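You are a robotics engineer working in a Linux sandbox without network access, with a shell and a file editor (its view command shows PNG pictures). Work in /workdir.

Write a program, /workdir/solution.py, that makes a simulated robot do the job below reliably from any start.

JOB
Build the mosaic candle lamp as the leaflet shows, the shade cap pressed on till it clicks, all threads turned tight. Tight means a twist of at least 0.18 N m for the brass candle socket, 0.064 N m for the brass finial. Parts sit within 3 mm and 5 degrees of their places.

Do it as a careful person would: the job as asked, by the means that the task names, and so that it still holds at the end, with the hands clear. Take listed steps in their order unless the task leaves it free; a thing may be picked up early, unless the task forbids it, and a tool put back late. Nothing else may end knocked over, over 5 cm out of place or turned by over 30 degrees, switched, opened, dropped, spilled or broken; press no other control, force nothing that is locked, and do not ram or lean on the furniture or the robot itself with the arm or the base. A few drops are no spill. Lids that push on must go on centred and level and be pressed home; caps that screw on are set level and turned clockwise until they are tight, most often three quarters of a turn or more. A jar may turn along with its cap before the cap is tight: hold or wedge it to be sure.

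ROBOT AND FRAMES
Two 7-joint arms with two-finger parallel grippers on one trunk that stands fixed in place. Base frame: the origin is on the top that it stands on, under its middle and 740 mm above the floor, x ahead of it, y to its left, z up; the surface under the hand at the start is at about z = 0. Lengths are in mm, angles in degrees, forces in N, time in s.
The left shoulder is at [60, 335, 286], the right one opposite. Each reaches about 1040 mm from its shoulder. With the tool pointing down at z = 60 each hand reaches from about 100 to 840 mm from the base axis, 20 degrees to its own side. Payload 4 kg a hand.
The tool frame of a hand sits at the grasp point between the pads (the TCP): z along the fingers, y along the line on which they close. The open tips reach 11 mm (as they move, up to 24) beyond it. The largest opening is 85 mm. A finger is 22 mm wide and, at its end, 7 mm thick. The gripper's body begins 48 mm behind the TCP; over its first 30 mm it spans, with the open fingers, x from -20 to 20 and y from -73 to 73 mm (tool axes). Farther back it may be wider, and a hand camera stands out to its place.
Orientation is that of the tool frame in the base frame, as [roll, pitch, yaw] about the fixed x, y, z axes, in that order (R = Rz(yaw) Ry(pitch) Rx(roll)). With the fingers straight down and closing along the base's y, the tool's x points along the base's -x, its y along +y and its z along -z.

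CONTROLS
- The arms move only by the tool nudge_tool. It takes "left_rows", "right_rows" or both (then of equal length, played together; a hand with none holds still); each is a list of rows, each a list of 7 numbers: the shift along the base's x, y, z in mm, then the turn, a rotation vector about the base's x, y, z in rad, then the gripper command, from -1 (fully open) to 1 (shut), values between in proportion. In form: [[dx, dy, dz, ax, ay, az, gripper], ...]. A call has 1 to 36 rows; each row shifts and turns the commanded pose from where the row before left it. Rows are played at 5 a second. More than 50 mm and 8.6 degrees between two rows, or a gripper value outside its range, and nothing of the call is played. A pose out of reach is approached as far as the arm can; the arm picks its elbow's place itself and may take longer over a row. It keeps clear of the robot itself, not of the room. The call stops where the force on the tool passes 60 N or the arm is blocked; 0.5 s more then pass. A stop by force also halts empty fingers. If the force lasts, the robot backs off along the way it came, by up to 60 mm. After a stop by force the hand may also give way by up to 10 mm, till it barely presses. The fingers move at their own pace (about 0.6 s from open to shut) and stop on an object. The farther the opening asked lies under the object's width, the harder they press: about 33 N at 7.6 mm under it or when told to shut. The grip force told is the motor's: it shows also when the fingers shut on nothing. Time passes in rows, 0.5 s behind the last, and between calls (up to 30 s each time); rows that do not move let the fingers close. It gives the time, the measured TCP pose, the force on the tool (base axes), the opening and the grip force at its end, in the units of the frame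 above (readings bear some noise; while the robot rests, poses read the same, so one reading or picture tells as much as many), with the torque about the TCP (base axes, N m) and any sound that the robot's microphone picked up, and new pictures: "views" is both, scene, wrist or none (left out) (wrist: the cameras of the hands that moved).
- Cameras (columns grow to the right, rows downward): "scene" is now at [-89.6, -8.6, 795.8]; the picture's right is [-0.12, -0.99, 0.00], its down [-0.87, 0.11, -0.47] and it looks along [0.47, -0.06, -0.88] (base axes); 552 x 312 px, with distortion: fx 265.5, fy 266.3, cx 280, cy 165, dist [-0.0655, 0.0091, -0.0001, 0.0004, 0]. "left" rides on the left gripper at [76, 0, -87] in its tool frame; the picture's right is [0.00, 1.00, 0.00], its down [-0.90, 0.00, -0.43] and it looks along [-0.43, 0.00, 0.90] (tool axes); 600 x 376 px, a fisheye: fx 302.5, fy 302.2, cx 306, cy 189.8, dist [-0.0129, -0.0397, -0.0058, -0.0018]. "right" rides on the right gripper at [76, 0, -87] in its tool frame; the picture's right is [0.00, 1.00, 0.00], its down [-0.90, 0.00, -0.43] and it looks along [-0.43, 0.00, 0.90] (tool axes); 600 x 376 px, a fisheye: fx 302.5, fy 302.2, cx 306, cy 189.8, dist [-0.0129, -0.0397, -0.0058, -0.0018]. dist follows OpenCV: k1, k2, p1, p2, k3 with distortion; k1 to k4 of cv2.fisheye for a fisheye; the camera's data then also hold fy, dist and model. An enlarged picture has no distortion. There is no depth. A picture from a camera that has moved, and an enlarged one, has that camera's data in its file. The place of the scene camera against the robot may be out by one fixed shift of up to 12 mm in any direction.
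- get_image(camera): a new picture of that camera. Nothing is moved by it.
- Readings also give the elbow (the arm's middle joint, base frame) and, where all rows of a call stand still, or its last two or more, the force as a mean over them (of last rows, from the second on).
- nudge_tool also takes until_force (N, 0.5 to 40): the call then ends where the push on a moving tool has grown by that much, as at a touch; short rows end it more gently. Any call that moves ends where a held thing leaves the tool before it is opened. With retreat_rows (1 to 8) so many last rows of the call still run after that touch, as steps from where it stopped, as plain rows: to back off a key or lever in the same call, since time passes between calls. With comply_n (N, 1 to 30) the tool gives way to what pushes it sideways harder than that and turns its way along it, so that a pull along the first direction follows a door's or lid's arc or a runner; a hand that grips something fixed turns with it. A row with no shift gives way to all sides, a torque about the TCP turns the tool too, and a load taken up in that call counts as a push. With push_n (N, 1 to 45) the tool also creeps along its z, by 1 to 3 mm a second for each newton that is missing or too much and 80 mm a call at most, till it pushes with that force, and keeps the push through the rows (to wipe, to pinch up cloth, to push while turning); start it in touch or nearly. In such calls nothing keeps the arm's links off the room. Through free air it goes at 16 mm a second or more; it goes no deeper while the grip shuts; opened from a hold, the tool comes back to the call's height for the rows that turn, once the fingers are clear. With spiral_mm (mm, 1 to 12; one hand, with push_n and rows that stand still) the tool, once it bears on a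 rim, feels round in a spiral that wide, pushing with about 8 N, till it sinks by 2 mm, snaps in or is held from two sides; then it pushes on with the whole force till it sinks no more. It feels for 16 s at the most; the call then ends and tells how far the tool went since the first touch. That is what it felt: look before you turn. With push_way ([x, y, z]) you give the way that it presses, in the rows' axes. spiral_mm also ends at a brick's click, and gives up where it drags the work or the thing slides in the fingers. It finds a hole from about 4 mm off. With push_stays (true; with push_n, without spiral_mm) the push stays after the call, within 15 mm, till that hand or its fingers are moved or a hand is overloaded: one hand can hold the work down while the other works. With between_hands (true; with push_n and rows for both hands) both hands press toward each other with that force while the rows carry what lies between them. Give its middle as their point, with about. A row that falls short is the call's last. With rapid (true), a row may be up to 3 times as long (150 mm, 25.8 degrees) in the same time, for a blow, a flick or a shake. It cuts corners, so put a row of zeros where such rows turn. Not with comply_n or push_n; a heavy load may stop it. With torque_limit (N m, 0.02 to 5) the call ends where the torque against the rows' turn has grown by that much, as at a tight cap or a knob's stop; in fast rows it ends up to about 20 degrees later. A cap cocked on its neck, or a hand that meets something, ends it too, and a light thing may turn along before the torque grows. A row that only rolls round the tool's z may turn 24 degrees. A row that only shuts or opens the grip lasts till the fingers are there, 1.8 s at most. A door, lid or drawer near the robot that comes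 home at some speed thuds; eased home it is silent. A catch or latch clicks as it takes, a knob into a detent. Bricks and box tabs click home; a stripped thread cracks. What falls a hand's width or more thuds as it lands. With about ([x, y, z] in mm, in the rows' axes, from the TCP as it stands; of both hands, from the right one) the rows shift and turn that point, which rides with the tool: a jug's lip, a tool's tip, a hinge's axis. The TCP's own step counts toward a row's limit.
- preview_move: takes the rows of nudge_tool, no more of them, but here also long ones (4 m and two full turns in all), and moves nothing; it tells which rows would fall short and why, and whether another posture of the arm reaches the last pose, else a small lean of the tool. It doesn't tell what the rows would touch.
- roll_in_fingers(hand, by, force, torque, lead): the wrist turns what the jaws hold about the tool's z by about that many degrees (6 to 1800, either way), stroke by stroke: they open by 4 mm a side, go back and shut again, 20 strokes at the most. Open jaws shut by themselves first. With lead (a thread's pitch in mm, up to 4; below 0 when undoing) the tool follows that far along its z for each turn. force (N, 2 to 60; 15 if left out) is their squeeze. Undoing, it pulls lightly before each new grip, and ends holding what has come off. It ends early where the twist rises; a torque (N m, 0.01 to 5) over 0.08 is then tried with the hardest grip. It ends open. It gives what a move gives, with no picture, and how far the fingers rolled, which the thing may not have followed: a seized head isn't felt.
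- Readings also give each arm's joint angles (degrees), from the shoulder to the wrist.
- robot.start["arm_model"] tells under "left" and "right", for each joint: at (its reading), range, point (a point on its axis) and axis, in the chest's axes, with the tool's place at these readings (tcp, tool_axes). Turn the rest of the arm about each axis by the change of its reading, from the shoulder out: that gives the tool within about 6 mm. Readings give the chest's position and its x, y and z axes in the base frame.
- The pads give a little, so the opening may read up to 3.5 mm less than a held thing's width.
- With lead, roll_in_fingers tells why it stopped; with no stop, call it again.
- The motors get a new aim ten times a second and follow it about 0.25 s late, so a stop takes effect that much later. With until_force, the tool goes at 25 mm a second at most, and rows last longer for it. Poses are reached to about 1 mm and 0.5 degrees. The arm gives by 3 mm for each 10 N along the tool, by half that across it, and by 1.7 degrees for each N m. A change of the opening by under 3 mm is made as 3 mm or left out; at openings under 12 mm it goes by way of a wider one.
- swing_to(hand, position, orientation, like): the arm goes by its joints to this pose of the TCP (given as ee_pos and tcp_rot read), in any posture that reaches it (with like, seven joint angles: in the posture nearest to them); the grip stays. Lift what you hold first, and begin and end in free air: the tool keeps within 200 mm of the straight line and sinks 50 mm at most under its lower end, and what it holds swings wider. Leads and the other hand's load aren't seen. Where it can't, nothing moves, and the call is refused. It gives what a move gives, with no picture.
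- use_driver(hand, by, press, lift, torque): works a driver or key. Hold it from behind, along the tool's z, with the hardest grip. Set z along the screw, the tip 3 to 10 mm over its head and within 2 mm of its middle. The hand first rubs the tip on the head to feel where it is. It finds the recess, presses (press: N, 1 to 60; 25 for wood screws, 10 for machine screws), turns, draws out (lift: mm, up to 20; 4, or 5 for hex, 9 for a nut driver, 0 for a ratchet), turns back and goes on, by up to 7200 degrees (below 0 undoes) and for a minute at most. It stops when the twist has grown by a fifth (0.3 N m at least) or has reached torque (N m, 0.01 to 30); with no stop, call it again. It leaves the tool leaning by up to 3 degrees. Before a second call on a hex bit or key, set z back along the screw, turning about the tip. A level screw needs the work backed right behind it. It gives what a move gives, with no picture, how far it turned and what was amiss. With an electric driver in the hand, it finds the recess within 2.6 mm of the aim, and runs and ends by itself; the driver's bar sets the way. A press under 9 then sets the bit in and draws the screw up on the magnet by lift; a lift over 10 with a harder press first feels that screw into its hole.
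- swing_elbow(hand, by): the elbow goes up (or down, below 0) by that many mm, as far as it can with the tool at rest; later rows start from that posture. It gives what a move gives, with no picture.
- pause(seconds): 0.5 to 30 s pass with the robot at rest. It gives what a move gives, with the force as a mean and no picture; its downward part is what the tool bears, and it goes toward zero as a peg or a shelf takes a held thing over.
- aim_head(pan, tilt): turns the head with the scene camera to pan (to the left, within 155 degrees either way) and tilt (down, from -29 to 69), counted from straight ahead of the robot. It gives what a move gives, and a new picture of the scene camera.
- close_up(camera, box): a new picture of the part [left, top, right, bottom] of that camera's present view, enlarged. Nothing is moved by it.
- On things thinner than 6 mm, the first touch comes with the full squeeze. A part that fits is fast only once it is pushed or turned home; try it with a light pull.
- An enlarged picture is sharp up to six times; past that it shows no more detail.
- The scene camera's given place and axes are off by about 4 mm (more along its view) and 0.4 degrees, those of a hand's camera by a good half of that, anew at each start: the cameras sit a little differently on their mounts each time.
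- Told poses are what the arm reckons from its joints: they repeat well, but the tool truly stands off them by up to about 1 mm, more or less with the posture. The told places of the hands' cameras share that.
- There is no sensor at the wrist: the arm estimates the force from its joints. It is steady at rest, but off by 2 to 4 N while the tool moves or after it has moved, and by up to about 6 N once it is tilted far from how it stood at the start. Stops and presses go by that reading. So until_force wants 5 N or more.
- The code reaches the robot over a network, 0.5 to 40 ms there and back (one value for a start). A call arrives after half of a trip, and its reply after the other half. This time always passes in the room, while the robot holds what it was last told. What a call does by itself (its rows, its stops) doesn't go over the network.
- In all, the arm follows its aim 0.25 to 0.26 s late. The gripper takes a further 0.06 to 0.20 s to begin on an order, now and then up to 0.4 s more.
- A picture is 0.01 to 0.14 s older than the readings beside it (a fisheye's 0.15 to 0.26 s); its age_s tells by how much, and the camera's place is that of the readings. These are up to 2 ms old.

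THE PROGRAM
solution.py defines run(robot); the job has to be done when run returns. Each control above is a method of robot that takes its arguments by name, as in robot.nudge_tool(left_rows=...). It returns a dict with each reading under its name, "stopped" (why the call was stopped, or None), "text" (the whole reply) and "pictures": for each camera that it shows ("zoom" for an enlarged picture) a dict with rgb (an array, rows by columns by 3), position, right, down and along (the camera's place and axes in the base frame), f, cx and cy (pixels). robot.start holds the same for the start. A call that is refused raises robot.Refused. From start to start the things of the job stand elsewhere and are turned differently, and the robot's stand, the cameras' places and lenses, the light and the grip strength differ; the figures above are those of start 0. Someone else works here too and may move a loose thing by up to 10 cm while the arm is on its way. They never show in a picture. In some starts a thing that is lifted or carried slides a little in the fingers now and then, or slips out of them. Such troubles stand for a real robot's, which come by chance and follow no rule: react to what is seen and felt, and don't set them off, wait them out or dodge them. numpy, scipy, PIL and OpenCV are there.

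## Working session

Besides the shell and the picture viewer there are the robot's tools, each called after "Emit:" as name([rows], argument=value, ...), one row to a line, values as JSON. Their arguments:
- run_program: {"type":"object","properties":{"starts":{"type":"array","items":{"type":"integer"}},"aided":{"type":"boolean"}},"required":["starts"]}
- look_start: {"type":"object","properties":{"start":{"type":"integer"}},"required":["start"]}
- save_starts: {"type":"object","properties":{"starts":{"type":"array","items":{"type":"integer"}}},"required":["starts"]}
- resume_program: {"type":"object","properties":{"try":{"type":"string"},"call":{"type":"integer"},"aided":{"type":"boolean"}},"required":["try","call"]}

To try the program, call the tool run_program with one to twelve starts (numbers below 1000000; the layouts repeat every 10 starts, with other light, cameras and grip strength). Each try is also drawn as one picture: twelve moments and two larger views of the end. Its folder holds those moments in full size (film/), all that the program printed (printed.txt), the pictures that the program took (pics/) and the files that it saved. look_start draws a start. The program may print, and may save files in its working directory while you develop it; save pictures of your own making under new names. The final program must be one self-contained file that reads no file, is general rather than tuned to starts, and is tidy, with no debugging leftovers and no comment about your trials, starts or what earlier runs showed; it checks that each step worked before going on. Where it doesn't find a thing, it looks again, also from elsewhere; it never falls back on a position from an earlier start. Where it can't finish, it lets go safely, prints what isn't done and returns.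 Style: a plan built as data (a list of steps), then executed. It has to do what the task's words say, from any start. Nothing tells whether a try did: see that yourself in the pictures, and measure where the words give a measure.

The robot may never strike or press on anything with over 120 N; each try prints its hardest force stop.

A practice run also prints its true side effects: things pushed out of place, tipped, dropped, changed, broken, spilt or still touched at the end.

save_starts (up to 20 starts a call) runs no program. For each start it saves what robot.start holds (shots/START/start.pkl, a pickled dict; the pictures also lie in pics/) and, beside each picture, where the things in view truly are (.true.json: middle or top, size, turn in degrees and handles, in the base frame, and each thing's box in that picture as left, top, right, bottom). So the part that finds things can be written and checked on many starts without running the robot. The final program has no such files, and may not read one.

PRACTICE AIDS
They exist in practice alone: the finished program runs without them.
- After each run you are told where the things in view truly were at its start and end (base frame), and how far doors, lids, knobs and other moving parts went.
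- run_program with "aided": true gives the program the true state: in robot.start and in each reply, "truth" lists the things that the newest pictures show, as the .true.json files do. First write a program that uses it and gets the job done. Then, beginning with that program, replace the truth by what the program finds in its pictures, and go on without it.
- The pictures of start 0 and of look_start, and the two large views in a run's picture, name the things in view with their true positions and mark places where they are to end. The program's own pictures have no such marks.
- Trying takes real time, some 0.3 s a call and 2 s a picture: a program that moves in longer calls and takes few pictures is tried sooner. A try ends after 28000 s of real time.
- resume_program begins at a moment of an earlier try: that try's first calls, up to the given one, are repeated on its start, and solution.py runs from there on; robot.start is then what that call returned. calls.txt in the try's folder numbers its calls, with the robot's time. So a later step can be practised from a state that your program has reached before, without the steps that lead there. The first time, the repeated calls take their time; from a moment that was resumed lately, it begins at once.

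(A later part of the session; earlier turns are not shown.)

```bash
cd /workdir && cat src/c_arm.py
```

```text
# ------------------------------------------------------------------ the arms

FULL_OPENING = 85.0
UPPER_ARM, FOREARM, WRIST = 421, 314, 310      # the last is the way from the wrist to the TCP
CAMERA = np.array([76.0, 0.0, -87.0])          # in the tool frame


class Trouble(Exception):
    """A step did not go as it should."""


def finger_reach(opening):
    """How far the fingertips stand out beyond the TCP."""
    return np.interp(opening, [0, 26, 50, 70, 85], [24, 23.3, 20.5, 16, 11])


def gripper_spheres(opening):
    """Spheres (x, y, z, radius) in the tool frame that cover the gripper, its camera and the wrist."""
    tip, pad, knuckle = finger_reach(opening), opening / 2 + 4, 46 + 0.15 * opening
    finger = [(7, pad, tip - 4, 4), (7, pad + 1, tip - 18, 5), (6, pad + 5, tip - 34, 8), (6, pad + 13, tip - 52, 12),
              (6, knuckle, -52, 14), (6, knuckle, -82, 14), (0, 20, -68, 20)]
    body = [(0, 0, -120, 38), (0, 0, -160, 38), (0, 0, -205, 38), (0, 0, -260, 50), (0, 0, -320, 50),
            (-40, 0, -105, 22), (81, 0, -101, 25), (54, 22, -155, 27), (54, -22, -155, 27)]
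    return np.array([(i * x, j * y, z, r) for x, y, z, r in finger for i in (-1, 1) for j in (-1, 1)] + body)


def rows_along(poses, opening):
    return [np.r_[b[:3, 3] - a[:3, 3], rotvec(b[:3, :3] @ a[:3, :3].T), 1 - 2 * opening / FULL_OPENING].tolist()
            for a, b in zip(poses, poses[1:])]


class Link:
    """The robot, with its latest readings."""

    def __init__(self, robot):
        self.robot, self.readings = robot, dict(robot.start)
        self.settled = True

    def call(self, control, **arguments):
        try:
            reply = getattr(self.robot, control)(**arguments)
        except self.robot.Refused as refusal:
            raise Trouble(f"{control} was refused: {refusal}") from None
        self.readings.update(reply)
        self.settled = control not in ("nudge_tool", "swing_to")
        return reply

    def settle(self):
        if not self.settled:
            self.call("pause", seconds=0.5)


class Hand:
    """One arm with its gripper."""

    def __init__(self, link, side):
        self.link, self.side = link, side
        self.sign = 1 if side == "left" else -1
        self.shoulder = np.array([60.0, 335.0 * self.sign, 286.0])
        self.aim, self.opening = self.pose, FULL_OPENING      # what the motors were last told
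        self.load, self.hold = None, np.eye(4)                # the part it carries, and its pose in the tool frame
        self.heard = ""

    def reading(self, name):
        return np.array(self.link.readings[f"{self.side}_{name}"], float)

    @property
    def pose(self):
        rotation = Rotation.from_euler("xyz", self.reading("tcp_rot"), degrees=True)
        return frame(self.reading("ee_pos"), rotation.as_matrix())

    @property
    def width(self):
        return float(self.reading("gripper_width"))

    @property
    def load_pose(self):
        return self.pose @ self.hold

    def is_at(self, pose, mm, degrees):
        here = self.pose
        return (np.linalg.norm(here[:3, 3] - pose[:3, 3]) < mm
                and np.linalg.norm(rotvec(here[:3, :3] @ pose[:3, :3].T)) < np.radians(degrees))

    def easy_heading(self, position):
        """The heading that puts the last joint in the middle of its range."""
        x, y = position[:2] - self.shoulder[:2]
        return np.degrees(np.arctan2(y, x)) + 165 * self.sign

    def heading(self, pose):
        """The heading of a tool pose, counted the way that the last joint can turn."""
        middle = self.easy_heading(pose[:3, 3])
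        return middle + (np.degrees(np.arctan2(-pose[0, 1], pose[1, 1])) - middle + 180) % 360 - 180

    def roll_of(self, pose):
        return self.heading(pose) - self.easy_heading(pose[:3, 3])

    def forearm(self, pose):
        """The wrist, and the elbow at its highest."""
        wrist = pose[:3, 3] - WRIST * pose[:3, 2]
        span, way = np.linalg.norm(wrist - self.shoulder), unit(wrist - self.shoulder)
        along = min((UPPER_ARM ** 2 - FOREARM ** 2 + span ** 2) / (2 * span), UPPER_ARM)
        return wrist, self.shoulder + along * way + np.sqrt(UPPER_ARM ** 2 - along ** 2) * unit(UP - way[2] * way)

    def reaches(self, pose):
        """Whether the arm gets there without stretching out, folding up or flipping its wrist."""
        wrist, elbow = self.forearm(pose)
        ahead, aside = unit(wrist - elbow), unit(np.cross(UP, wrist - self.shoulder))
        ahead, aside, under = np.array([ahead, aside, np.cross(aside, ahead)]) @ pose[:3, 2]
        return 250 < np.linalg.norm(wrist - self.shoulder) < 722 and ahead > -0.4 and under > 0.13 - 0.4 * abs(aside)

    def spheres(self, poses, opening):
        """Spheres that cover the hand and its load at each pose, and its forearm where that is low."""
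        own = gripper_spheres(opening)
        if self.load:
            own = np.vstack([own, moved_spheres(self.hold, self.load.spheres)])
        arm = np.vstack([np.linspace(*self.forearm(pose), 6) for pose in poses])
        arm = arm[arm[:, 2] < 330]
        return np.vstack([*(moved_spheres(pose, own) for pose in poses), np.c_[arm, np.full(len(arm), 50)]])

    def path(self, stations, pace):
        """Poses along straight lines through the stations, at most `pace` mm and 8 degrees apart."""
        poses = [stations[0]]
        for start, end in zip(stations, stations[1:]):
            turn = self.heading(end) - self.heading(start)
            bend = rotvec(spin(UP, -turn) @ end[:3, :3] @ start[:3, :3].T)
            shift = end[:3, 3] - start[:3, 3]
            count = int(max(np.linalg.norm(shift) / pace, np.hypot(turn, np.degrees(np.linalg.norm(bend))) / 8) + 0.99)
            poses += [frame(start[:3, 3] + t * shift, spin(UP, t * turn) @ cv2.Rodrigues(t * bend)[0] @ start[:3, :3])
                      for t in np.linspace(0, 1, count + 1)[1:]]
        return poses

    def could_pass(self, stations):
        """Asks the robot whether the arm can go through the stations."""
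        poses = self.path([self.aim, *stations], 60)
        poses = [poses[round(index)] for index in np.linspace(0, len(poses) - 1, min(len(poses), 37))]
        try:
            reply = self.link.call("preview_move", **{f"{self.side}_rows": rows_along(poses, self.opening)})
        except Trouble:
            return False
        return "every row is in reach" in reply["text"]

    def follow(self, poses, **options):
        """Plays one row for each pose, at the present opening. Returns why it was stopped, or None."""
        for first in range(0, len(poses), 36):
            chain = [self.aim, *poses[first:first + 36]]
            reply = self.link.call("nudge_tool", **{f"{self.side}_rows": rows_along(chain, self.opening)}, **options)
            self.heard += str(reply.get("heard") or "")
            stopped = reply["stopped"] or (None if self.is_at(chain[-1], 15, 4) else "it fell short")
            self.aim = self.pose if stopped else chain[-1]
            if self.load and self.width < self.load.width - 8:
                raise Trouble(f"the {self.load.name} slipped out of the fingers")
            if stopped:
                return stopped
        return None

    def move(self, *stations, pace=40.0, **options):
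        """Goes along straight lines through the stations. Returns why it was stopped, or None."""
        return self.follow(self.path([self.aim, *stations], pace)[1:] + [stations[-1]], **options)

    def go(self, *stations, pace=40.0):
        """A move through free air, which has to arrive."""
        stopped = self.move(*stations, pace=pace)
        self.aim = self.pose
        if not stopped and not self.is_at(stations[-1], 4, 1.5):
            stopped = self.move(stations[-1], pace=pace)
        if stopped or not self.is_at(stations[-1], 6, 4):
            raise Trouble(f"the {self.side} hand did not arrive: {stopped or 'it fell short'}")

    def approach(self, goal, pace):
        """Feels its way to the goal; a touch counts when a slow second try confirms it. Returns whether it arrived."""
        while self.move(goal, pace=pace, until_force=7):
            start = self.pose[:3, 3]
            way, left = unit(goal[:3, 3] - start), np.linalg.norm(goal[:3, 3] - start)
            if left < 1.2:
                break
            touched = self.move(shifted(goal, -way * max(left - 5, 0)), pace=1, until_force=7)
            if touched and (self.pose[:3, 3] - start) @ way < 2.5:
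                return False
        return True

    def screw(self, degrees, pitch, torque):
        """Turns what lies between the fingers clockwise, and lets go. Returns whether it withstood the torque."""
        reply = self.link.call("roll_in_fingers", hand=self.side, by=float(degrees), torque=torque, lead=pitch)
        self.aim, self.opening, self.load = self.pose, self.width, None
        self.unwind()
        return "torque asked for" in (reply["stopped"] or "")

    def unwind(self):
        """Turns the hand back on the spot if its last joint is near the end of its range."""
        wound = self.reading("joint angles")[6]
        if abs(wound) > 100:
            centre, axis = self.aim[:3, 3], self.aim[:3, 2]
            self.follow([turned(self.aim, spin(axis, angle), centre) for angle in np.linspace(0, wound, 13)[1:]])

    def grip(self, opening):
        self.opening = float(np.clip(opening, 0, FULL_OPENING))
        self.follow([self.aim])

    def close_on(self, part):
        self.grip(0)
        if abs(self.width - part.width) > 3.5:
            raise Trouble(f"the {self.side} hand shut to {self.width:.0f} mm, not on the {part.name}")

    def swing(self, position, heading, lean, like):
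        self.link.call("swing_to", hand=self.side, position=[float(v) for v in position],
                       orientation=[180.0, float(lean), float(heading % 360 - 180)], like=like)
        self.aim = self.pose
        if not self.is_at(tool_pose(position, heading, lean), 10, 5):
            raise Trouble(f"the {self.side} arm did not swing round")


# ------------------------------------------------------------------ the workplace

POSTS = [((0, 0), 48, 900), ((60, 335), 55, 380), ((60, -335), 55, 330)]    # the mast and the arms' bases


class World:
    """Where things were last seen, and how much room they leave."""

    CELL = 5
    CELLS = np.dstack([*np.mgrid[-300:1000:CELL, -900:600:CELL], np.zeros((260, 300))])

    def __init__(self):
        self.poses = {}
        self.marks = {}          # how well each part was recognised
        self.last_seen = {}
        self.lamp = []           # the foot and the parts that sit on it
        self.leaflet = None
        self.bare = np.zeros(self.CELLS.shape[:2], bool)      # where the bare table has been seen

    def note(self, part, pose, mark=1.0):
        self.poses[part], self.marks[part], self.last_seen[part] = pose, mark, place(pose, part.middle)

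    def forget(self, part):
        self.poses.pop(part, None)
        self.marks.pop(part, None)
        self.lamp = [other for other in self.lamp if other is not part]

    def add_to_lamp(self, part):
        self.note(part, at_height(self.poses[part.onto], part.seat + part.proud))
        self.lamp.append(part)

    def note_table(self, picture):
        steep = np.linalg.norm(self.CELLS - picture.eye, axis=-1) < 1.7 * picture.eye[2]
        self.bare |= steep & picture.shows(self.CELLS) & (picture.sample(picture.foreign, self.CELLS) < 0.5)

    def fit_leaflet(self, pictures):
        """Stands the leaflet wherever paper borders on the table, and keeps the pose that fits best."""
        paper = np.any([each.sample(each.paper, self.CELLS) * each.shows(self.CELLS) > 0.5 for each in pictures], 0)
        edge = self.CELLS[paper & ~self.bare & ndimage.binary_dilation(self.bare) & (self.CELLS[..., 0] > 0)]
        half, slope = LEAFLET_WIDTH / 2, LEAFLET_RAKE / LEAFLET_HEIGHT
        along = np.linspace(7 - half, half - 7, 7)
        pattern = np.array([(-z * slope, y, z, 1) for z in (6, 50, 110, 180) for y in along]
                           + [(-z * slope, y, z, -1) for z in (6, 50, 110, 180) for y in (-half - 7, half + 7)]
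                           + [(x, y, 0, -1) for x in (7, 40) for y in along])
        best = 0.3 * len(pictures) * (pattern[:, 3] > 0).sum()
        for yaw in range(0, 360 if len(edge) else 0, 2):
            points = edge[:, None] + pattern[:, :3] @ spin(UP, yaw).T
            scores = sum((each.sample(each.paper, points) * each.shows(points)) @ pattern[:, 3] for each in pictures)
            if scores.max() > best:
                best, self.leaflet = scores.max(), frame(edge[scores.argmax()], spin(UP, yaw))

    def open_places(self, part):
        """Places on the table, with the room that the part would have at each."""
        table = self.bare.copy()
        for other, pose in self.poses.items():
            table |= np.linalg.norm((self.CELLS - pose[:3, 3])[..., :2], axis=-1) < other.radius + other.height / 3
        inland = ndimage.distance_transform_edt(ndimage.binary_closing(table, iterations=3))[::6, ::6] * self.CELL
        points = self.CELLS[::6, ::6][inland > 60]
        return points, np.minimum(self.gaps(points + UP * 10, [part]), inland[inland > 60])

    def gaps(self, points, without=()):
        """How far each point is from the nearest thing."""
        gaps = [part.distance(local(pose, points)) for part, pose in self.poses.items() if part not in without]
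        gaps += [np.maximum(np.linalg.norm(points[:, :2] - foot, axis=1) - radius, points[:, 2] - top)
                 for foot, radius, top in POSTS]
        if self.leaflet is not None:
            x, y, z = local(self.leaflet, points).T
            face = (x * LEAFLET_HEIGHT + z * LEAFLET_RAKE) / np.hypot(LEAFLET_HEIGHT, LEAFLET_RAKE)
            gaps.append(np.max([face, -x - LEAFLET_DEPTH, abs(y) - LEAFLET_WIDTH / 2, z - LEAFLET_HEIGHT], axis=0))
        return np.min(gaps, axis=0)

    def clearance(self, spheres, without=()):
        return (self.gaps(spheres[:, :3], without) - spheres[:, 3]).min()

    def sight_gap(self, eye, point, without=()):
        """How near the line of sight comes to anything."""
        return self.gaps(np.linspace(point, eye, 120), without).min()


# ------------------------------------------------------------------ choosing poses and routes

SPARE = 20               # room kept on the way, and the opening beyond a part's width
LEANS = np.arange(-70, 56, 5)
CROSSROADS = np.array([430.0, -100.0, 0.0])


class Planner:
    """Chooses poses and routes for a hand that keep clear of everything."""

    def __init__(self, hand, world):
        self.hand, self.world = hand, world

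    def room(self, poses, opening, without=()):
        return self.world.clearance(self.hand.spheres(poses, opening), without)

    def shaft(self, tool, opening, without=()):
        """The room for coming straight down to a tool pose."""
        if not (self.hand.reaches(tool) and self.hand.reaches(shifted(tool, UP * 40))):
            return -np.inf
        return self.room([shifted(tool, UP * z) for z in range(0, 100, 12)], opening, without)

    def raised(self, pose, height):
        """The pose lifted towards that height, as far as the arm reaches."""
        steps = (at_height(pose, z) for z in np.arange(height, pose[2, 3], -10))
        return next((step for step in steps if self.hand.reaches(step)), pose)

    def route(self, start, end, opening):
        """Stations that lead from above `start` to above `end`: the lowest way with room to spare."""
        best = (-5, None)
        crossroads = tool_pose(CROSSROADS, self.hand.easy_heading(CROSSROADS))
        for direct, height in product((True, False), np.arange(min(start[2, 3], end[2, 3]), 480, 25)):
            stations = [self.raised(start, height), self.raised(end, height)]
            if not direct:
                stations.insert(1, at_height(crossroads, max(height, 300)))
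            poses = self.hand.path(stations, 12)
            if all(self.hand.reaches(pose) for pose in poses[3:-3]):
                spheres = self.hand.spheres(poses, opening)
                room = min(self.world.clearance(spheres), headroom(spheres))
                if room > SPARE:
                    return stations
                best = max(best, (room, stations), key=lambda entry: entry[0])
        if best[1] is None:
            raise Trouble("there is no free way for the hand")
        return best[1]

    def viewpoint(self, part, point, distance, unlike=None):
        """A tool pose that points at a part from about that distance, if possible with another heading."""
        easy, best = self.hand.easy_heading(point), (-np.inf, None)
        for farther, lean, roll in product((0, 70, 140), (0, -25, 20, -45), range(-120, 121, 30)):
            tool = tool_pose(point, easy + roll, lean)
            tool = shifted(tool, -(distance + farther) * tool[:3, 2])
            if self.hand.reaches(tool):
                score = (3 * min(self.room([tool], FULL_OPENING), SPARE + 5)
                         + min(self.world.sight_gap(place(tool, CAMERA), point, [part]), part.radius + 10)
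                         - 0.05 * farther - 0.2 * abs(lean) - 0.03 * abs(roll))
                if unlike is not None:
                    score += 20 * abs(np.sin(np.radians(easy + roll - unlike)))
                best = max(best, (score, tool), key=lambda entry: entry[0])
        if best[1] is None:
            raise Trouble(f"the {part.name} is out of reach")
        return best[1]

    def upright_grasp(self, part):
        """The tool pose that takes a standing part from straight above, or None if there is none."""
        pose, best = self.world.poses[part], (-np.inf, None)
        point = place(pose, UP * part.grasp)
        for roll in range(-130, 131, 10) if tilt_of(pose) < 6 else ():
            tool = tool_pose(point, self.hand.easy_heading(point) + roll)
            room = self.shaft(tool, part.width + SPARE, [part])
            if room > 2:
                best = max(best, (min(room, SPARE + 5) - 0.05 * abs(roll), tool), key=lambda entry: entry[0])
        return best[1]

    def slanted_grasps(self, part):
        """Tool poses that take a part by its waist, however it lies: (lean, tool)."""
        pose, closed, tip = self.world.poses[part], gripper_spheres(part.width), finger_reach(part.width)
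        waist, way = place(pose, UP * part.waist), np.degrees(np.arctan2(pose[1, 2], pose[0, 2]))
        for turn, lean, depth in product(range(0, 360, 180 if 10 < tilt_of(pose) < 170 else 20), LEANS, (11, 5)):
            tool = tool_pose(waist, way + turn, lean)
            tool = shifted(tool, (depth - tip) * tool[:3, 2])
            tool = shifted(tool, UP * max(3 - headroom(moved_spheres(tool, closed)), 0))
            across, _, deep = local(tool, waist)
            touching = part.distance(local(pose, place(tool, closed[:, :3]))) - closed[:, 3]
            if abs(across) < 8 and deep < tip - 3 and touching.min() > -2 and abs(self.hand.roll_of(tool)) < 150:
                yield lean, tool

    def landing(self, part, hold, lean, places):
        """A tool pose with that lean that sets a held part down on one of the places, or None."""
        for spot, roll in product(places, (90, -90, 60, -60, 120, -120)):
            rotation = (tool_pose(spot, self.hand.easy_heading(spot) + roll, lean) @ hold)[:3, :3]
            tool = part.on_table(rotation, spot) @ np.linalg.inv(hold)
            fall = max(3 - headroom(moved_spheres(tool, gripper_spheres(part.width))), 0)
            if fall > 14:
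                return None
            if self.shaft(shifted(tool, UP * fall), part.width + SPARE, [part]) > 8:
                return shifted(tool, UP * fall)
        return None

    def any_landing(self, origin):
        """A tool pose that sets the load down as upright as may be: on a roomy place, or where it came from."""
        part, hold = self.hand.load, self.hand.hold
        places = [*self.places_for(part, self.hand.aim[:3, 3]), origin]
        for lean in sorted(LEANS, key=lambda lean: tilt_of(tool_pose(CROSSROADS, 0, lean) @ hold)):
            landing = self.landing(part, hold, lean, places)
            if landing is not None:
                return landing
        raise Trouble(f"there is no place to set the {part.name} down")

    def places_for(self, part, point):
        """Roomy places at a handy distance from the arm, near that point but not on it; the best first."""
        places, room = self.world.open_places(part)
        out = np.linalg.norm((places - self.hand.shoulder)[:, :2], axis=1)
        way = np.linalg.norm((places - point)[:, :2], axis=1)
        score = np.minimum(room, 130) - 0.5 * np.maximum(abs(out - 490) - 70, 0) - 0.05 * way - 100 * (way < 35)
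        return places[np.argsort(-score)][np.sort(-score) < -part.radius][:25]

    def regrasps(self, part):
        """Pairs of tool poses, to take a part and to set it down again, the most useful first.

        Best is to stand it up. One that is upside down is laid on its side first, and one that
        can't be turned where it lies is moved to a better place.
        """
        pose, options = self.world.poses[part], []
        for lean, tool in self.slanted_grasps(part):
            room = self.shaft(tool, part.width + SPARE)
            hold = np.linalg.inv(tool) @ pose
            for new_lean in LEANS if room > 2 else ():
                tilt = tilt_of(tool_pose(CROSSROADS, 0, new_lean) @ hold)
                effort = ((lean + 10) ** 2 + (new_lean + 10) ** 2) / 200 - min(room, 10)
                if tilt < max(part.footing - 15, 5):
                    options.append((effort + 50 * tilt / part.footing, tool, hold, new_lean))
                elif tilt_of(pose) > 115 and 75 < tilt < 92:
                    options.append((effort + 200, tool, hold, new_lean))
                elif new_lean == lean:
                    options.append((effort + 400, tool, hold, new_lean))
        places = self.places_for(part, pose[:3, 3])
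        for _, tool, hold, lean in sorted(options, key=lambda option: option[0]):
            landing = self.landing(part, hold, lean, places)
            if landing is not None:
                yield tool, landing
```

```bash
cd /workdir && sed -n 1,290p src/d_job.py
```

```text
# ------------------------------------------------------------------ looking

SURE, LIKELY = 0.7, 0.45      # likeness of a part on the table
SEEN = 0.45                   # share of a part's outline that has to lie on edges


class Eyes:
    """The camera of a hand. It keeps the world up to date."""

    def __init__(self, link, hand, world):
        self.link, self.hand, self.world = link, hand, world
        self.mount, self.table = np.eye(4), None
        self.lens, self.lens_tool = Picture(link.readings["pictures"][hand.side]), hand.pose
        self.bias = np.eye(4)      # what the fit gets wrong about the part in the fingers

    def wide(self):
        self.link.settle()
        reply = self.link.call("get_image", camera=self.hand.side)
        picture = Picture(reply["pictures"][self.hand.side], self.mount, self.table)
        self.table = picture.table
        return picture

    def zoom(self, point, radius):
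        self.link.settle()
        point = place(self.lens_tool, local(self.hand.pose, point))
        half = np.clip(radius / self.lens.grain(point), 50, self.lens.size[1] / 2)
        centre = np.clip(self.lens.project(point), half, self.lens.size - half)
        box = [int(v) for v in (*centre - half, *centre + half)]
        reply = self.link.call("close_up", camera=self.hand.side, box=box)
        return Picture(reply["pictures"]["zoom"], self.mount, self.table)

    def zoom_on(self, part, pose):
        return self.zoom(place(pose, UP * part.height / 2), np.hypot(part.radius, part.height / 2) + 16)

    def loose(self, colour):
        return [part for part in PARTS if part.colour == colour and part not in (*self.world.lamp, self.hand.load)]

    def identify(self, wanted, pictures, point, thorough):
        """Which part lies at a point: (likeness, part, pose). Only the wanted ones are tried as fallen."""
        found = recognise(self.loose(wanted[0].colour), pictures, point, fallen=False)
        if thorough or found[0] < SURE or found[1] not in wanted:
            found = max(found, recognise(wanted, pictures, point, fallen=True), key=lambda entry: entry[0])
        return found

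    def look_over(self):
        """Forgets the parts that are gone from their places, and examines what else lies on the table."""
        picture, world = self.wide(), self.world
        world.note_table(picture)
        for part, pose in list(world.poses.items()):
            inside = place(pose, (part.spheres[:, :3] + part.middle) / 2)
            if part not in world.lamp and picture.shows(inside).all():
                if picture.sample(picture.foreign, inside).mean() < 0.2:
                    world.forget(part)
        for point, radius, colour in picture.patches():
            wanted = [part for part in self.loose(colour) if world.marks.get(part, 0) < SURE
                      and 0.4 * part.radius < radius < part.radius + part.height / 3 + 8]
            if wanted and world.sight_gap(picture.eye, point) > 6:
                mark, part, pose = self.identify(wanted, [self.zoom(point, 1.4 * radius + 25)], point, thorough=False)
                if mark > world.marks.get(part, LIKELY):
                    world.note(part, pose, mark)
        return picture

    def examine(self, part, pictures):
        """Settles from close-ups what lies where the part is believed to be. Returns whether it is that part."""
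        point = place(self.world.poses[part], part.middle)
        mark, seen, pose = self.identify([part], pictures, point, thorough=True)
        self.world.forget(part)
        if mark > LIKELY + 0.1:
            self.world.note(seen, pose, mark)
        return part in self.world.poses

    def hiders(self, part):
        lamp = [(other, self.world.poses[other]) for other in self.world.lamp if other is not part]
        return lamp + [(self.hand.load, self.hand.load_pose)] * (self.hand.load is not None)

    def sight_foot(self):
        """Measures the foot anew, wherever it may have been pushed. Returns whether it was seen."""
        poses = self.world.poses
        guess, hiders = poses[FOOT], self.hiders(FOOT)
        mark, foot = fit_near(FOOT, guess, self.zoom(guess[:3, 3], 80), grid(9, 1), UPRIGHT, hiders)
        if mark < SEEN:
            guess = scan_table(FOOT, guess, self.wide(), 110, 3, hiders)[1]
            hiders = [(other, pose if other is self.hand.load else shifted(pose, (guess - poses[FOOT])[:3, 3]))
                      for other, pose in hiders]
            mark, foot = fit_near(FOOT, guess, self.zoom(guess[:3, 3], 80), grid(9, 1), UPRIGHT, hiders)
        if mark > SEEN:
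            shift = (foot - poses[FOOT])[:3, 3]
            poses.update({other: shifted(poses[other], shift) for other in self.world.lamp})
        return mark > SEEN

    def sight_lamp(self, part):
        """Measures a part of the lamp anew, by way of the foot if need be. Returns whether its place is known."""
        for retry in (False, True) if part is not FOOT else ():
            guess = frame([*self.world.poses[part][:2, 3], part.seat])
            mark, pose = fit_near(part, guess, self.zoom_on(part, guess), grid(4, 0.8), UPRIGHT, self.hiders(part))
            if mark > SEEN:
                self.world.poses[part] = pose
            if mark > SEEN or retry:
                return True
            if not self.sight_foot():
                return False
        return self.sight_foot()

    def sight_fitted(self, part):
        """Seeks a part on its seat, then all along its way there. Returns its pose, or None."""
        guess = frame([*self.world.poses[part.onto][:2, 3], part.seat])
        slack = np.array([part.play, part.play, 5, 0.015, 0.015, 1e-6])
        for way in (part.proud + 2, part.entry - part.seat):
            half = (part.height + way) / 2
            picture = self.zoom(place(guess, UP * half), half + part.radius + 10)
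            shifts = (UP * np.arange(-2, way + 2, 0.8)[:, None, None] + grid(part.play, 1)).reshape(-1, 3)
            mark, pose = fit_near(part, guess, picture, shifts, slack, self.hiders(part))
            if mark > SEEN:
                return pose
        return None

    def fit_load(self, part, picture):
        across, closing, along = self.hand.pose[:3, :3].T
        slack = np.r_[2 * abs(across) + 2 * abs(along) + 0.7, 0.01 * abs(closing) + 0.002]
        return fit_near(part, self.hand.load_pose, picture, grid(9, 0.8, across, along), slack)

    def sight_grip(self, part):
        """Measures how the fingers have taken a part that still stands."""
        guess = self.world.poses[part]
        picture = self.zoom_on(part, guess)
        mark, pose = fit_near(part, guess, picture, grid(6, 0.8), UPRIGHT)
        if mark < SEEN:
            raise Trouble(f"the {part.name} does not stand between the fingers")
        self.hand.hold = np.linalg.inv(self.hand.pose) @ pose
        self.bias = np.linalg.inv(self.fit_load(part, picture)[1]) @ pose

    def sight_load(self):
        """Measures the part in the fingers anew, for it may have slid. Returns its pose."""
        part = self.hand.load
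        mark, pose = self.fit_load(part, self.zoom_on(part, self.hand.load_pose))
        if mark < SEEN:
            raise Trouble(f"the {part.name} has shifted too far in the fingers")
        self.hand.hold = np.linalg.inv(self.hand.pose) @ pose @ self.bias
        return self.hand.load_pose


# ------------------------------------------------------------------ building

LOOKOUTS = [(577, -212), (323, 43), (450, -90), (680, -380), (400, 200), (200, 120), (260, -130), (480, -480)]
LOOKOUT_HEIGHT, LOOKOUT_LEAN = 360, -20          # so leaned, the camera looks straight down
LEFT_REST = ([400, 480, 400], 90, 0, [-20, 20, -20, 85, 10, 80, 70])
LEFT_LEVEL = ([450, 250, 340], -90, 90, [-29, 45, -6, 110, -66, 97, -24])
RIGHT_READY = ([*LOOKOUTS[0], LOOKOUT_HEIGHT], -152, LOOKOUT_LEAN, [0, 25, -25, 80, 12, 80, 10])
LOWEST_ON_ROD = FOOT.height - 42                 # any lower, and the rod would meet the gripper's body
WOBBLES = [(0, 0), (0, 0), (1.2, 0), (-1.2, 0), (0, 1.2), (0, -1.2)]
TRIES = 6


class Builder:
    """The steps of the job, and the skills that they are made of."""

    def __init__(self, robot):
        self.link, self.world = Link(robot), World()
        self.hand, self.helper = Hand(self.link, "right"), Hand(self.link, "left")
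        self.planner, self.eyes = Planner(self.hand, self.world), Eyes(self.link, self.hand, self.world)

    # ---- getting about

    def travel(self, end, opening=None, land=True):
        """Goes up, across and down to a pose. The fingers change their opening once they are up."""
        hand = self.hand
        if hand.is_at(end, 3, 1) and (opening is None or abs(opening - hand.opening) <= 1):
            return
        first, *stations = self.planner.route(hand.aim, end, max(hand.width, opening or 0))
        pace = 20 if hand.load else 40
        if opening is not None and abs(opening - hand.opening) > 1:
            if not hand.is_at(first, 3, 2):
                hand.go(first, pace=pace)
            hand.opening = min(opening, FULL_OPENING)
        hand.go(first, *stations, *[end] * land, pace=pace)

    def carry_to_lamp(self):
        """Takes the load low over the table to beside the lamp, and there up and over it."""
        hand, axis = self.hand, self.world.poses[FOOT][:3, 3]
        hover = tool_pose(axis + UP * (hand.load.entry + 10 + hand.hold[2, 3]), hand.easy_heading(axis))
        back = unit((hand.aim - hover)[:3, 3] * [1, 1, 0])
        for gap in (110, 150, 190):
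            beside = at_height(shifted(hover, gap * back), hand.aim[2, 3])
            column = [at_height(beside, z) for z in np.linspace(beside[2, 3] + 25, hover[2, 3] + 20, 12)]
            if apart(hand.aim, hover) > gap + 20 and self.planner.room(column, hand.width) > SPARE:
                self.travel(beside, land=False)
                break
        self.travel(hover)

    def look_out_from(self, spot):
        point = np.r_[spot, LOOKOUT_HEIGHT]
        self.travel(tool_pose(point, self.hand.easy_heading(point), LOOKOUT_LEAN), FULL_OPENING)
        return self.eyes.look_over()

    # ---- finding and taking parts

    def search(self, part):
        """Looks for a part round the place where it was last, then from all the lookouts."""
        point = self.world.last_seen.get(part)
        heading = None
        for distance in () if point is None else (180, 300):
            self.travel(self.planner.viewpoint(part, point * [1, 1, 0], distance, heading), FULL_OPENING)
            self.eyes.look_over()
            heading = self.hand.heading(self.hand.aim)
            if part in self.world.poses:
                return
        for spot in LOOKOUTS:
            self.look_out_from(spot)
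            if part in self.world.poses:
                return
        raise Trouble(f"the {part.name} is nowhere to be seen")

    def look_at(self, part, unlike=None):
        point = place(self.world.poses[part], part.middle)
        self.travel(self.planner.viewpoint(part, point, 100 + part.height / 2, unlike), FULL_OPENING)

    def locate(self, part):
        """Finds out from close by how a part lies now; a fallen one is seen from two sides."""
        poses, eyes = self.world.poses, self.eyes
        for _ in range(4):
            if part not in poses:
                self.search(part)
            believed = poses[part]
            self.look_at(part)
            eyes.look_over()
            if part not in poses or apart(poses[part], believed) > 40:
                continue
            pictures = [eyes.zoom_on(part, poses[part])]
            if not eyes.examine(part, pictures):
                continue
            if tilt_of(poses[part]) < 6:
                return
            self.look_at(part, unlike=self.hand.heading(self.hand.aim))
            if eyes.examine(part, [eyes.zoom_on(part, poses[part]), *pictures]):
                return
        raise Trouble(f"the {part.name} could not be made out")

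    def take(self, part, tool):
        """Comes down on a part and shuts the fingers on it."""
        self.travel(shifted(tool, UP * 40), part.width + SPARE)
        if not self.hand.approach(tool, pace=5):
            raise Trouble(f"the fingers met something on their way to the {part.name}")
        self.hand.close_on(part)
        self.hand.hold = np.linalg.inv(self.hand.pose) @ self.world.poses[part]

    def lift(self, part):
        self.hand.load = part
        self.world.forget(part)

    def let_go(self):
        part, self.hand.load = self.hand.load, None
        self.hand.grip(part.width + SPARE - 4)

    def set_down(self, landing):
        part = self.hand.load
        self.travel(shifted(landing, UP * 30))
        self.hand.approach(landing, pace=3)
        pose = self.hand.load_pose
        self.let_go()
        rotation = np.eye(3) if tilt_of(pose) < part.footing else pose[:3, :3]
        self.world.note(part, part.on_table(rotation, place(pose, part.middle)), LIKELY)

    def rearrange(self, part):
        """Turns or moves a part that can't be taken upright as it lies."""
        hand, route = self.hand, self.planner.route
        for _, (tool, landing) in zip(range(30), self.planner.regrasps(part)):
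            above, opening = shifted(tool, UP * 40), part.width + SPARE
            if hand.could_pass([*route(hand.aim, above, opening), tool, *route(above, landing, opening), landing]):
                self.take(part, tool)
                self.lift(part)
                return self.set_down(landing)
        raise Trouble(f"the hand can't get at the {part.name}")

    def fetch(self, part):
        """Takes a part upright: from the table, or from the lamp if it got stuck there."""
        for _ in range(7):
            pose = self.world.poses.get(part)
            if pose is None or apart(pose, self.world.poses[FOOT]) > 10:
                self.locate(part)
            tool = self.planner.upright_grasp(part)
            if tool is not None:
                self.take(part, tool)
                self.eyes.sight_grip(part)
                return self.lift(part)
            self.rearrange(part)
        raise Trouble(f"the {part.name} would not stand up")

    # ---- working at the lamp
```

```bash
cd /workdir && sed -n 290,540p src/d_job.py; cat dev/spy.py dev/drop.py dev/lib.py dev/data.py dev/leaf4.py
```

```text
    # ---- working at the lamp

    def line_up(self, target):
        """Brings the middle of the load's base to a point."""
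        hand = self.hand
        for _ in range(3):
            miss = target - hand.load_pose[:3, 3]
            if np.linalg.norm(miss * [1, 1, 0.3]) < 0.35:
                return
            hand.move(shifted(hand.aim, miss), pace=10)

    def sink(self, height, pace):
        """Feels the load's base down to a height. Returns whether the hand got as low as it may."""
        goal = shifted(self.hand.aim, UP * (height - self.hand.load_pose[2, 3]))
        return self.hand.approach(at_height(goal, max(goal[2, 3], LOWEST_ON_ROD)), pace)

    def lower_onto_lamp(self):
        """Lowers the load onto its place. Where it catches, it is lifted and aimed anew."""
        hand, part = self.hand, self.hand.load
        rest = part.seat + part.proud
        for wobble in WOBBLES:
            self.carry_to_lamp()
            if not self.eyes.sight_lamp(part.onto):
                if not any(self.eyes.sight_foot() for _ in self.round_the_lamp(part)):
                    raise Trouble("the lamp is not to be seen")
            axis = self.world.poses[part.onto]
            if apart(axis, hand.load_pose) > 15:
                continue
            self.eyes.sight_load()
            self.line_up(np.r_[axis[:2, 3] + wobble, part.entry + 5])
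            self.sink(max(part.entry - 8, rest - 3), pace=2)
            height = self.eyes.sight_load()[2, 3]
            if height < rest + 1.5:
                return
            if height < part.entry - 5 and (self.sink(rest - 3, pace=4) or hand.load_pose[2, 3] < rest + 2.5):
                return
        raise Trouble(f"the {part.name} would not go on")

    def round_the_lamp(self, part):
        """Stops on three sides of the lamp in turn, high enough to clear that part."""
        for roll in (0, 80, -80):
            axis = self.world.poses[FOOT][:3, 3]
            view = tool_pose(axis + UP * (part.entry + part.height + 25), self.hand.easy_heading(axis) + roll)
            self.travel(shifted(view, 55 * view[:3, 0]), None if self.hand.load else FULL_OPENING)
            yield

    def inspect(self, part):
        """Looks for a part on the lamp. Returns how far it sits above its seat."""
        for _ in self.round_the_lamp(part):
            self.eyes.sight_lamp(part.onto)
            pose = self.eyes.sight_fitted(part)
            if pose is not None:
                self.world.note(part, pose)
                return pose[2, 3] - part.seat
        self.world.forget(part)
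        raise Trouble(f"the {part.name} is not on the lamp")

    def surround(self, part):
        """Comes down with open fingers either side of a part of the lamp."""
        point = place(self.world.poses[part], UP * part.grasp)
        tool = tool_pose(point, self.hand.easy_heading(point) + 60)
        self.travel(shifted(tool, UP * 35), part.width + SPARE)
        if not self.hand.approach(tool, pace=5):
            raise Trouble(f"the fingers met something on their way to the {part.name}")

    def steady(self, part):
        """The left hand comes in level and holds a part of the lamp."""
        helper, tool = self.helper, tool_pose(place(self.world.poses[part], UP * part.waist), *LEFT_LEVEL[1:3])
        helper.swing(*LEFT_LEVEL)
        helper.go(shifted(tool, -100 * tool[:3, 2]))
        if not helper.approach(tool, pace=5):
            raise Trouble(f"the left hand met something on its way to the {part.name}")
        helper.close_on(part)

    def withdraw_helper(self):
        helper = self.helper
        helper.aim = helper.pose
        if FOOT in self.world.poses and apart(helper.aim, self.world.poses[FOOT]) < 150:
            helper.grip(FULL_OPENING)
            helper.go(shifted(helper.aim, -100 * helper.aim[:3, 2]), tool_pose(*LEFT_LEVEL[:3]), pace=25)

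    # ---- the steps

    def unfold(self):
        for hand in (self.helper, self.hand):
            hand.go(at_height(hand.aim, 380))
        self.helper.swing(*LEFT_REST)
        self.hand.swing(*RIGHT_READY)

    def survey(self):
        self.world.fit_leaflet([self.look_out_from(spot) for spot in LOOKOUTS[:2]])
        for part in PARTS:
            if part not in self.world.poses:
                self.search(part)

    def measure_foot(self):
        """Pictures from all round the foot tell where it stands and how the camera sits on its mount."""
        if FOOT not in self.world.poses:
            self.search(FOOT)
        point, pictures = self.world.poses[FOOT][:3, 3], []
        for roll, height in ((100, 260), (0, 190), (-100, 260)):
            self.travel(tool_pose(point + UP * height, self.hand.easy_heading(point) + roll))
            pictures.append(self.eyes.zoom(point, 75))
        mount, foot = calibrate(pictures, frame(point))
        self.world.forget(FOOT)
        if min(agreement(FOOT, foot, picture)[0].mean() for picture in pictures) < SEEN:
            raise Trouble("the pictures of the foot do not agree")
        self.eyes.mount = mount
        self.world.note(FOOT, foot)
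        self.world.lamp.append(FOOT)

    def put_on(self, part):
        """Sets a part on the lamp; a threaded one gets its first turn."""
        if part not in self.world.lamp:
            self.fetch(part)
            self.hand.heard = ""
            self.lower_onto_lamp()
            if part.pitch:
                self.hand.screw(360, part.pitch, torque=0.1)
            else:
                self.let_go()
            self.world.add_to_lamp(part)
        height = self.inspect(part)
        if height > part.proud + 3:
            self.world.lamp.remove(part)
            raise Trouble(f"the {part.name} sits {height:.0f} mm above its seat")

    def tighten(self, part, torque, steadied=None):
        """Turns a part until it withstands the torque twice on its seat, or the hardest grip keeps slipping there."""
        if part not in self.world.lamp:
            self.put_on(part)
        if steadied:
            self.steady(steadied)
        height, rounds_on_seat = self.inspect(part), 0
        for _ in range(8):
            self.surround(part)
            turns = np.clip(height / part.pitch + 1, 1.5, 3)
            tight = self.hand.screw(360 * turns, part.pitch, torque) and self.hand.screw(40, part.pitch, torque)
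            height = self.inspect(part)
            rounds_on_seat += height < 2.5
            if height < 2.5 and (tight or rounds_on_seat > 3):
                return self.withdraw_helper()
        raise Trouble(f"the {part.name} stays {height:.1f} mm above its seat")

    def press_home(self, part, force):
        """Presses a cap with both fingertips, either side of its stud, until it clicks."""
        hand, opening = self.hand, 14
        if part not in self.world.lamp:
            self.put_on(part)
        if "snap" not in hand.heard:
            top = max(height for radius, height in part.section if radius > opening / 2)
            point = place(self.world.poses[part], UP * (top + finger_reach(opening)))
            tool = tool_pose(point, hand.easy_heading(point))
            self.travel(shifted(tool, UP * 20), opening)
            hand.go(shifted(tool, UP * 3))
            hand.move(shifted(tool, -UP * 14), pace=1, until_force=force)
            hand.move(shifted(tool, UP * 20))
        if self.inspect(part) > 2.5 or "snap" not in hand.heard:
            raise Trouble(f"the {part.name} did not click")

    def stand_clear(self):
        self.withdraw_helper()
        point = np.r_[LOOKOUTS[0], 420]
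        self.travel(tool_pose(point, self.hand.easy_heading(point), LOOKOUT_LEAN), FULL_OPENING)

    def check_lamp(self):
        if not any(self.eyes.sight_foot() for _ in self.round_the_lamp(FINIAL)):
            raise Trouble("the foot is not to be seen")
        for part in (CAP, FINIAL):
            if abs(self.inspect(part)) > 3 or apart(self.world.poses[part], self.world.poses[FOOT]) > 3.5:
                raise Trouble(f"the {part.name} is not in its place")

    # ---- trouble

    def empty_hands(self):
        """After trouble: takes note of a lost part, sets a held one down, and opens the fingers."""
        hand, part, world = self.hand, self.hand.load, self.world
        hand.aim = hand.pose
        if part and hand.width < part.width - 8:
            hand.load, world.last_seen[part] = None, place(hand.load_pose, part.middle)
            if apart(hand.load_pose, world.poses[FOOT]) < 10:
                world.add_to_lamp(part)
        elif part:
            self.set_down(self.planner.any_landing(world.last_seen[part]))
        hand.grip(max(hand.width + 14, hand.opening) if hand.opening == 0 else hand.opening)
        self.withdraw_helper()

    def carry_out(self, step):
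        """Tries a step until it has worked. Returns whether it has."""
        for attempt in range(TRIES):
            try:
                if attempt:
                    self.empty_hands()
                step.action(self, **step.details)
                return True
            except (Trouble, ValueError, LookupError, cv2.error) as trouble:
                print(f"While trying to {step.words}: {trouble}.")
        return False


@dataclass
class Step:
    words: str
    action: Callable
    details: dict


def step(words, action, **details):
    return Step(words, action, details)


PLAN = [
    step("unfold the arms", Builder.unfold),
    step("find the parts", Builder.survey),
    step("measure the foot", Builder.measure_foot),
    step("slide the dome onto the rod", Builder.put_on, part=DOME),
    step("slide the blue bead onto the rod", Builder.put_on, part=BLUE),
    step("slide the baluster onto the rod", Builder.put_on, part=BALUSTER),
    step("slide the red bead onto the rod", Builder.put_on, part=RED),
    step("slide the shade ring onto the rod", Builder.put_on, part=RING),
    step("start the candle socket on the rod", Builder.put_on, part=SOCKET),
    step("turn the candle socket tight", Builder.tighten, part=SOCKET, torque=0.26),
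    step("stand the candle in its socket", Builder.put_on, part=CANDLE),
    step("set the shade in its ring", Builder.put_on, part=SHADE),
    step("set the cap on the shade", Builder.put_on, part=CAP),
    step("press the cap until it clicks", Builder.press_home, part=CAP, force=25),
    step("start the finial on the cap", Builder.put_on, part=FINIAL),
    step("turn the finial tight", Builder.tighten, part=FINIAL, torque=0.12, steadied=CAP),
    step("check the lamp", Builder.check_lamp),
    step("take the hands clear", Builder.stand_clear),
]


def run(robot):
    builder = Builder(robot)
    for number, each in enumerate(PLAN):
        if not builder.carry_out(each):
            builder.carry_out(step("let go", Builder.empty_hands))
            builder.carry_out(PLAN[-1])
            print("Not done:", "; ".join(rest.words for rest in PLAN[number:]))
            return
    print("The lamp is built.")


# ================= dev wrapper
import pickle,time,builtins,sys,traceback,os
LOGF=open('trace.txt','w')
def tr(*a): builtins.print(*a,file=LOGF,flush=True)
def print(*a):
    builtins.print(*a);tr('##',*a)
    if sys.exc_info()[0] not in(None,Trouble): tr('## BUG',traceback.format_exc())
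np.set_printoptions(suppress=True,precision=1,linewidth=200)
NAMES={'brass lamp foot':FOOT,'brass dome':DOME,'blue bead':BLUE,'brass baluster':BALUSTER,'red bead':RED,'brass shade ring':RING,'brass candle socket':SOCKET,'short lamp candle':CANDLE,'mosaic lamp shade':SHADE,'brass shade cap':CAP,'brass finial':FINIAL}
BYN={p.name:p for p in PARTS}
TM={};T={};LOG=[];G={'n':0}
class Spy:
    def __init__(s,robot):
        s.robot=robot;s.start=dict(robot.start);s.Refused=robot.Refused;s.take(s.start)
    def take(s,r):
        for t in r.get('truth') or []:
            if 'tilt' not in t: continue
            old=T.get(t['name']);T[t['name']]=t
            if old and (np.abs(np.subtract(old['centre'],t['centre'])).max()>1.5 or abs(old['tilt']-t['tilt'])>2): tr('CHANGE',t['name'],old['centre'],'->',t['centre'],'tilt',t['tilt'])
    def __getattr__(s,n):
        f=getattr(s.robot,n)
        def g(**k):
            who='<'.join(fr.name for fr in traceback.extract_stack()[::-1][2:9] if fr.name not in('w','follow','move','go','carry_out','call','settle','zoom','zoom_on','run','<module>','<listcomp>','<genexpr>','_run_code'))[:60]
            G['n']+=1;t0=time.time()
            try: r=f(**k)
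            except s.Refused as e: tr('REFUSED',n,e);raise
            e=TM.setdefault(n,[0,0]);e[0]+=1;e[1]=round(e[1]+time.time()-t0,1)
            if n in('get_image','close_up'):
                s.take(r);p=r['pictures']['zoom' if n=='close_up' else k['camera']];q=dict(p);q['rgb']=cv2.imencode('.png',p['rgb'])[1];b=G['b']
                LOG.append(dict(tag=who,n=G['n'],pic=q,tool=b.hand.pose,width=b.hand.width,truth=dict(T),mount=b.eyes.mount,table=b.eyes.table,step=G.get('step'),hold=b.hand.hold,load=b.hand.load and b.hand.load.name,poses={p.name:v for p,v in b.world.poses.items()},lamp=[p.name for p in b.world.lamp]))
                tr('  #%d pic%d'%(G['n'],len(LOG)-1),n,who)
            elif n=='preview_move': tr('  #%d preview'%G['n'],r['text'][:200])
            elif n!='pause':
                h='left' if 'left_rows' in k or k.get('hand')=='left' else 'right'
                tr('  #%d'%G['n'],r['time_s'],h[0],len(k.get(h+'_rows',[])),r[h+'_ee_pos'],np.round(r[h+'_tcp_rot']).astype(int).tolist(),'F',r[h+'_force'],'Tz',r[h+'_ft_torque'][2],'w',r[h+'_gripper_width'],int(r[h+'_grip_force']),'q',np.round(r[h+'_joint angles']).astype(int).tolist(),who[:40],(r['stopped'] or '').replace('(%s hand)'%h,'').split(';')[0][11:70],r.get('heard') or '',('ROLLED %s in %s: %s'%(r.get('fingers rolled'),r.get('strokes'),r['stopped'])) if n=='roll_in_fingers' else '')
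            return r
        return g
def err(part,pose):
    t=[T.get(n) for n,p in NAMES.items() if p is part][0]
    if t is None or pose is None: return ''
    return 'err %s tilt %.1f/%d'%(place(pose,UP*part.height/2)-np.r_[t['centre'][:2],np.mean(t['foot_top_z'])],tilt_of(pose),t['tilt'])
def watch(name,show,owner=None):
    f=getattr(owner,name) if owner else globals()[name]
    def w(*a,**k):
        t0=time.process_time();r=f(*a,**k);e=TM.setdefault('cpu '+name,[0,0]);e[0]+=1;e[1]=round(e[1]+time.process_time()-t0,2)
        if show: tr('   >',name,show(r,*a,**k))
        return r
    setattr(owner,name,w) if owner else globals().__setitem__(name,w)
watch('fit_near',lambda r,part,*a,**k:'%s mark %.2f %s %s'%(part.name,r[0],r[1][:3,3],err(part,r[1])))
watch('recognise',lambda r,parts,pics,point,fallen:'%s of %d at %s: %s %.2f %s %s'%('fallen' if fallen else 'upright',len(parts),point[:2],r[1].name,r[0],r[2][:3,3],err(r[1],r[2])))
watch('calibrate',lambda r,*a:'%s %s %s'%(r[0][:3,3],np.degrees(rotvec(r[0][:3,:3]))*10,err(FOOT,r[1])))
watch('sight_load',lambda r,s:'%s hold %s %s'%(r[:3,3],s.hand.hold[:3,3],err(s.hand.load,r)),Eyes)
watch('inspect',lambda r,s,part:'%s %.1f'%(part.name,r),Builder)
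watch('route',None,Planner);watch('viewpoint',None,Planner)
watch('fit_leaflet',lambda r,s,p:'%s %s'%(None if s.leaflet is None else place(s.leaflet,np.array([-96.5,0,0])),T.get('leaflet',{}).get('centre')),World)
def dump(b):
    w=b.world;nm=lambda d:{p.name:v for p,v in d.items()}
    return dict(poses=nm(w.poses),marks=nm(w.marks),last=nm(w.last_seen),lamp=[p.name for p in w.lamp],leaflet=w.leaflet,bare=w.bare.copy(),mount=b.eyes.mount,table=b.eyes.table,heard=b.hand.heard,opening=b.hand.opening,lens=G['lens'],lens_tool=b.eyes.lens_tool,n=G['n'],T=dict(T))
def restore(b,d):
    w=b.world;nm=lambda d:{BYN[p]:v for p,v in d.items()}
    w.poses,w.marks,w.last_seen,w.lamp,w.leaflet,w.bare=nm(d['poses']),nm(d['marks']),nm(d['last']),[BYN[p] for p in d['lamp']],d['leaflet'],d['bare']
    b.eyes.mount,b.eyes.table,b.hand.heard,b.hand.opening,b.eyes.lens_tool=d['mount'],d['table'],d['heard'],d['opening'],d['lens_tool'];T.update(d['T'])
_init,_carry,_run=Builder.__init__,Builder.carry_out,run
STATES={}
def init(b,robot):
    d=None
    if RESUME:
        d=pickle.load(open('/workdir/runs/%s/states.pkl'%RESUME[0],'rb'))[RESUME[1]];robot.start['pictures']={'right':d['lens']};G['n']=d['n']
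    G['lens']=robot.start['pictures']['right'];_init(b,robot);G['b']=b
    if d: restore(b,d)
def carry(b,step):
    G['step']=step.words;STATES[step.words]=dump(b);tr('=== STEP',step.words,'after call',G['n'])
    r=_carry(b,step);t=[T.get(n) for n,p in NAMES.items() if p is step.details.get('part')]
    if t and t[0]: tr('=== TRUE',t[0]['name'],t[0]['centre'],t[0]['foot_top_z'],'tilt',t[0]['tilt'],'yaw',t[0]['yaw'],'foot',T['brass lamp foot']['centre'],T['brass lamp foot']['yaw'])
    return r
Builder.__init__,Builder.carry_out=init,carry
RESUME=None
def run(robot):
    if RESUME: del PLAN[:[s.words for s in PLAN].index(RESUME[1])]
    try: _run(Spy(robot))
    except Exception: tr(traceback.format_exc());builtins.print(traceback.format_exc()[-600:])
    finally: tr(TM,'cpu',time.process_time());pickle.dump(LOG,open('log.pkl','wb'));pickle.dump(STATES,open('states.pkl','wb'))

# deliberate drops, to exercise the recovery
_follow=Hand.follow
DROPS={}
def follow(h,poses,**o):
    if 'rng' not in G:
        G['rng']=np.random.default_rng(int(abs(h.link.readings['right_ee_pos'][0])*10)+int(h.link.robot.start['pictures']['right']['rgb'].sum())%1000)
        for i in G['rng'].choice(np.arange(1,11),NDROPS,replace=False): DROPS[PARTS[i]]=int(G['rng'].integers(2,DROP_SPAN))
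        tr('DROPS',{p.name:n for p,n in DROPS.items()})
    if h.load in DROPS and not o:
        n=DROPS[h.load]
        if n>=len(poses)-2: DROPS[h.load]=max(n-len(poses),0)
        else:
            del DROPS[h.load];poses=poses[:36];rows=rows_along([h.aim,*poses],0)
            for r in rows[n:n+4]: r[6]=1-2*min(h.load.width+14,85)/85
            builtins.print('drop',h.load.name,'row',n,'from',poses[min(n+1,len(poses)-1)][:3,3]);tr('## DROP',h.load.name,poses[min(n+1,len(poses)-1)][:3,3])
            h.link.call('nudge_tool',right_rows=rows);h.aim=h.pose
            return _follow(h,[h.aim])
    return _follow(h,poses,**o)
Hand.follow=follow
NDROPS,DROP_SPAN=3,26
import sys,types
def build(*files):
    m=types.ModuleType('sol');sys.modules['sol']=m
    exec(compile(''.join(open('/workdir/src/'+f).read() for f in files),'/workdir/dev/_cat.py','exec'),m.__dict__)
    open('/workdir/dev/_cat.py','w').write(''.join(open('/workdir/src/'+f).read() for f in files))
    return m
import glob,os
build(*sorted(os.path.basename(f) for f in glob.glob('/workdir/src/?_*.py')))
from sol import *
from data import *
NAMES={'brass lamp foot':FOOT,'brass dome':DOME,'blue bead':BLUE,'brass baluster':BALUSTER,'red bead':RED,'brass shade ring':RING,'brass candle socket':SOCKET,'short lamp candle':CANDLE,'mosaic lamp shade':SHADE,'brass shade cap':CAP,'brass finial':FINIAL}
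BY={p.name:p for p in PARTS};TN={p:n for n,p in NAMES.items()}
def tpose(e,p):
    t=e['truth'][TN[p]];return frame([*t['centre'][:2],t['foot_top_z'][0]])
def draw(P,part,pose,hiders=(),im=None,size=None):
    if im is None: im=np.clip(P.rgb*1.25,0,255).astype(np.uint8).copy()
    a,e=agreement(part,pose,P,hiders)
    for uv,q,o in zip(P.project(e.points),a,e.outer):
        cv2.circle(im,tuple(np.rint(uv*8).astype(int)),16 if o else 11,(0,255,0) if q>.5 else (255,0,255),-1,shift=3)
    return im
def table_of(L,cam='right'): return Picture(pic([e for e in L if e['tag']=='survey1'][0])).table
import pickle,glob,cv2,numpy as np,re
def load(run):
    L=pickle.load(open(glob.glob(f'/workdir/runs/{run}/log.pkl')[0],'rb'))
    return L
def pic(e):
    p=dict(e['pic']);p['rgb']=cv2.imdecode(p['rgb'],1);return p
def runs(*pats): return [d.split('/')[-1] for p in pats for d in sorted(glob.glob(f'/workdir/runs/{p}*')) if glob.glob(d+'/log.pkl')]
def montage(ims,out,cols=4,sz=400,tags=None):
    R=[];h=max(int(i.shape[0]*sz/i.shape[1]) for i in ims);h=min(h,sz)
    for k,im in enumerate(ims):
        s=min(sz/im.shape[1],h/im.shape[0]); im=cv2.resize(im,None,fx=s,fy=s,interpolation=cv2.INTER_AREA if s<1 else cv2.INTER_CUBIC)
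        if im.ndim==2: im=np.dstack([im]*3)
        c=np.zeros((h,sz,3),np.uint8); c[:im.shape[0],:im.shape[1]]=im[:h,:sz]
        if tags: cv2.putText(c,str(tags[k]),(3,14),0,.45,(255,255,0),1)
        R.append(c)
    while len(R)%cols: R.append(np.zeros_like(R[0]))
    cv2.imwrite('/workdir/pics/'+out,np.vstack([np.hstack(R[i:i+cols]) for i in range(0,len(R),cols)])[...,::-1])
from lib import *
ims=[];tags=[]
for s in range(10,20):
    d=pickle.load(open(f'../shots/{s}/start.pkl','rb'))
    P=Picture(d['pictures']['scene']);m=np.uint8(P.rgb).copy();m[P.paper>.5]=(255,255,0);m[P.foreign<.5]=(0,90,0)
    ims+=[np.uint8(P.rgb),m];tags+=[s,'']
montage(ims,'leaf4.png',4,400,tags)
```

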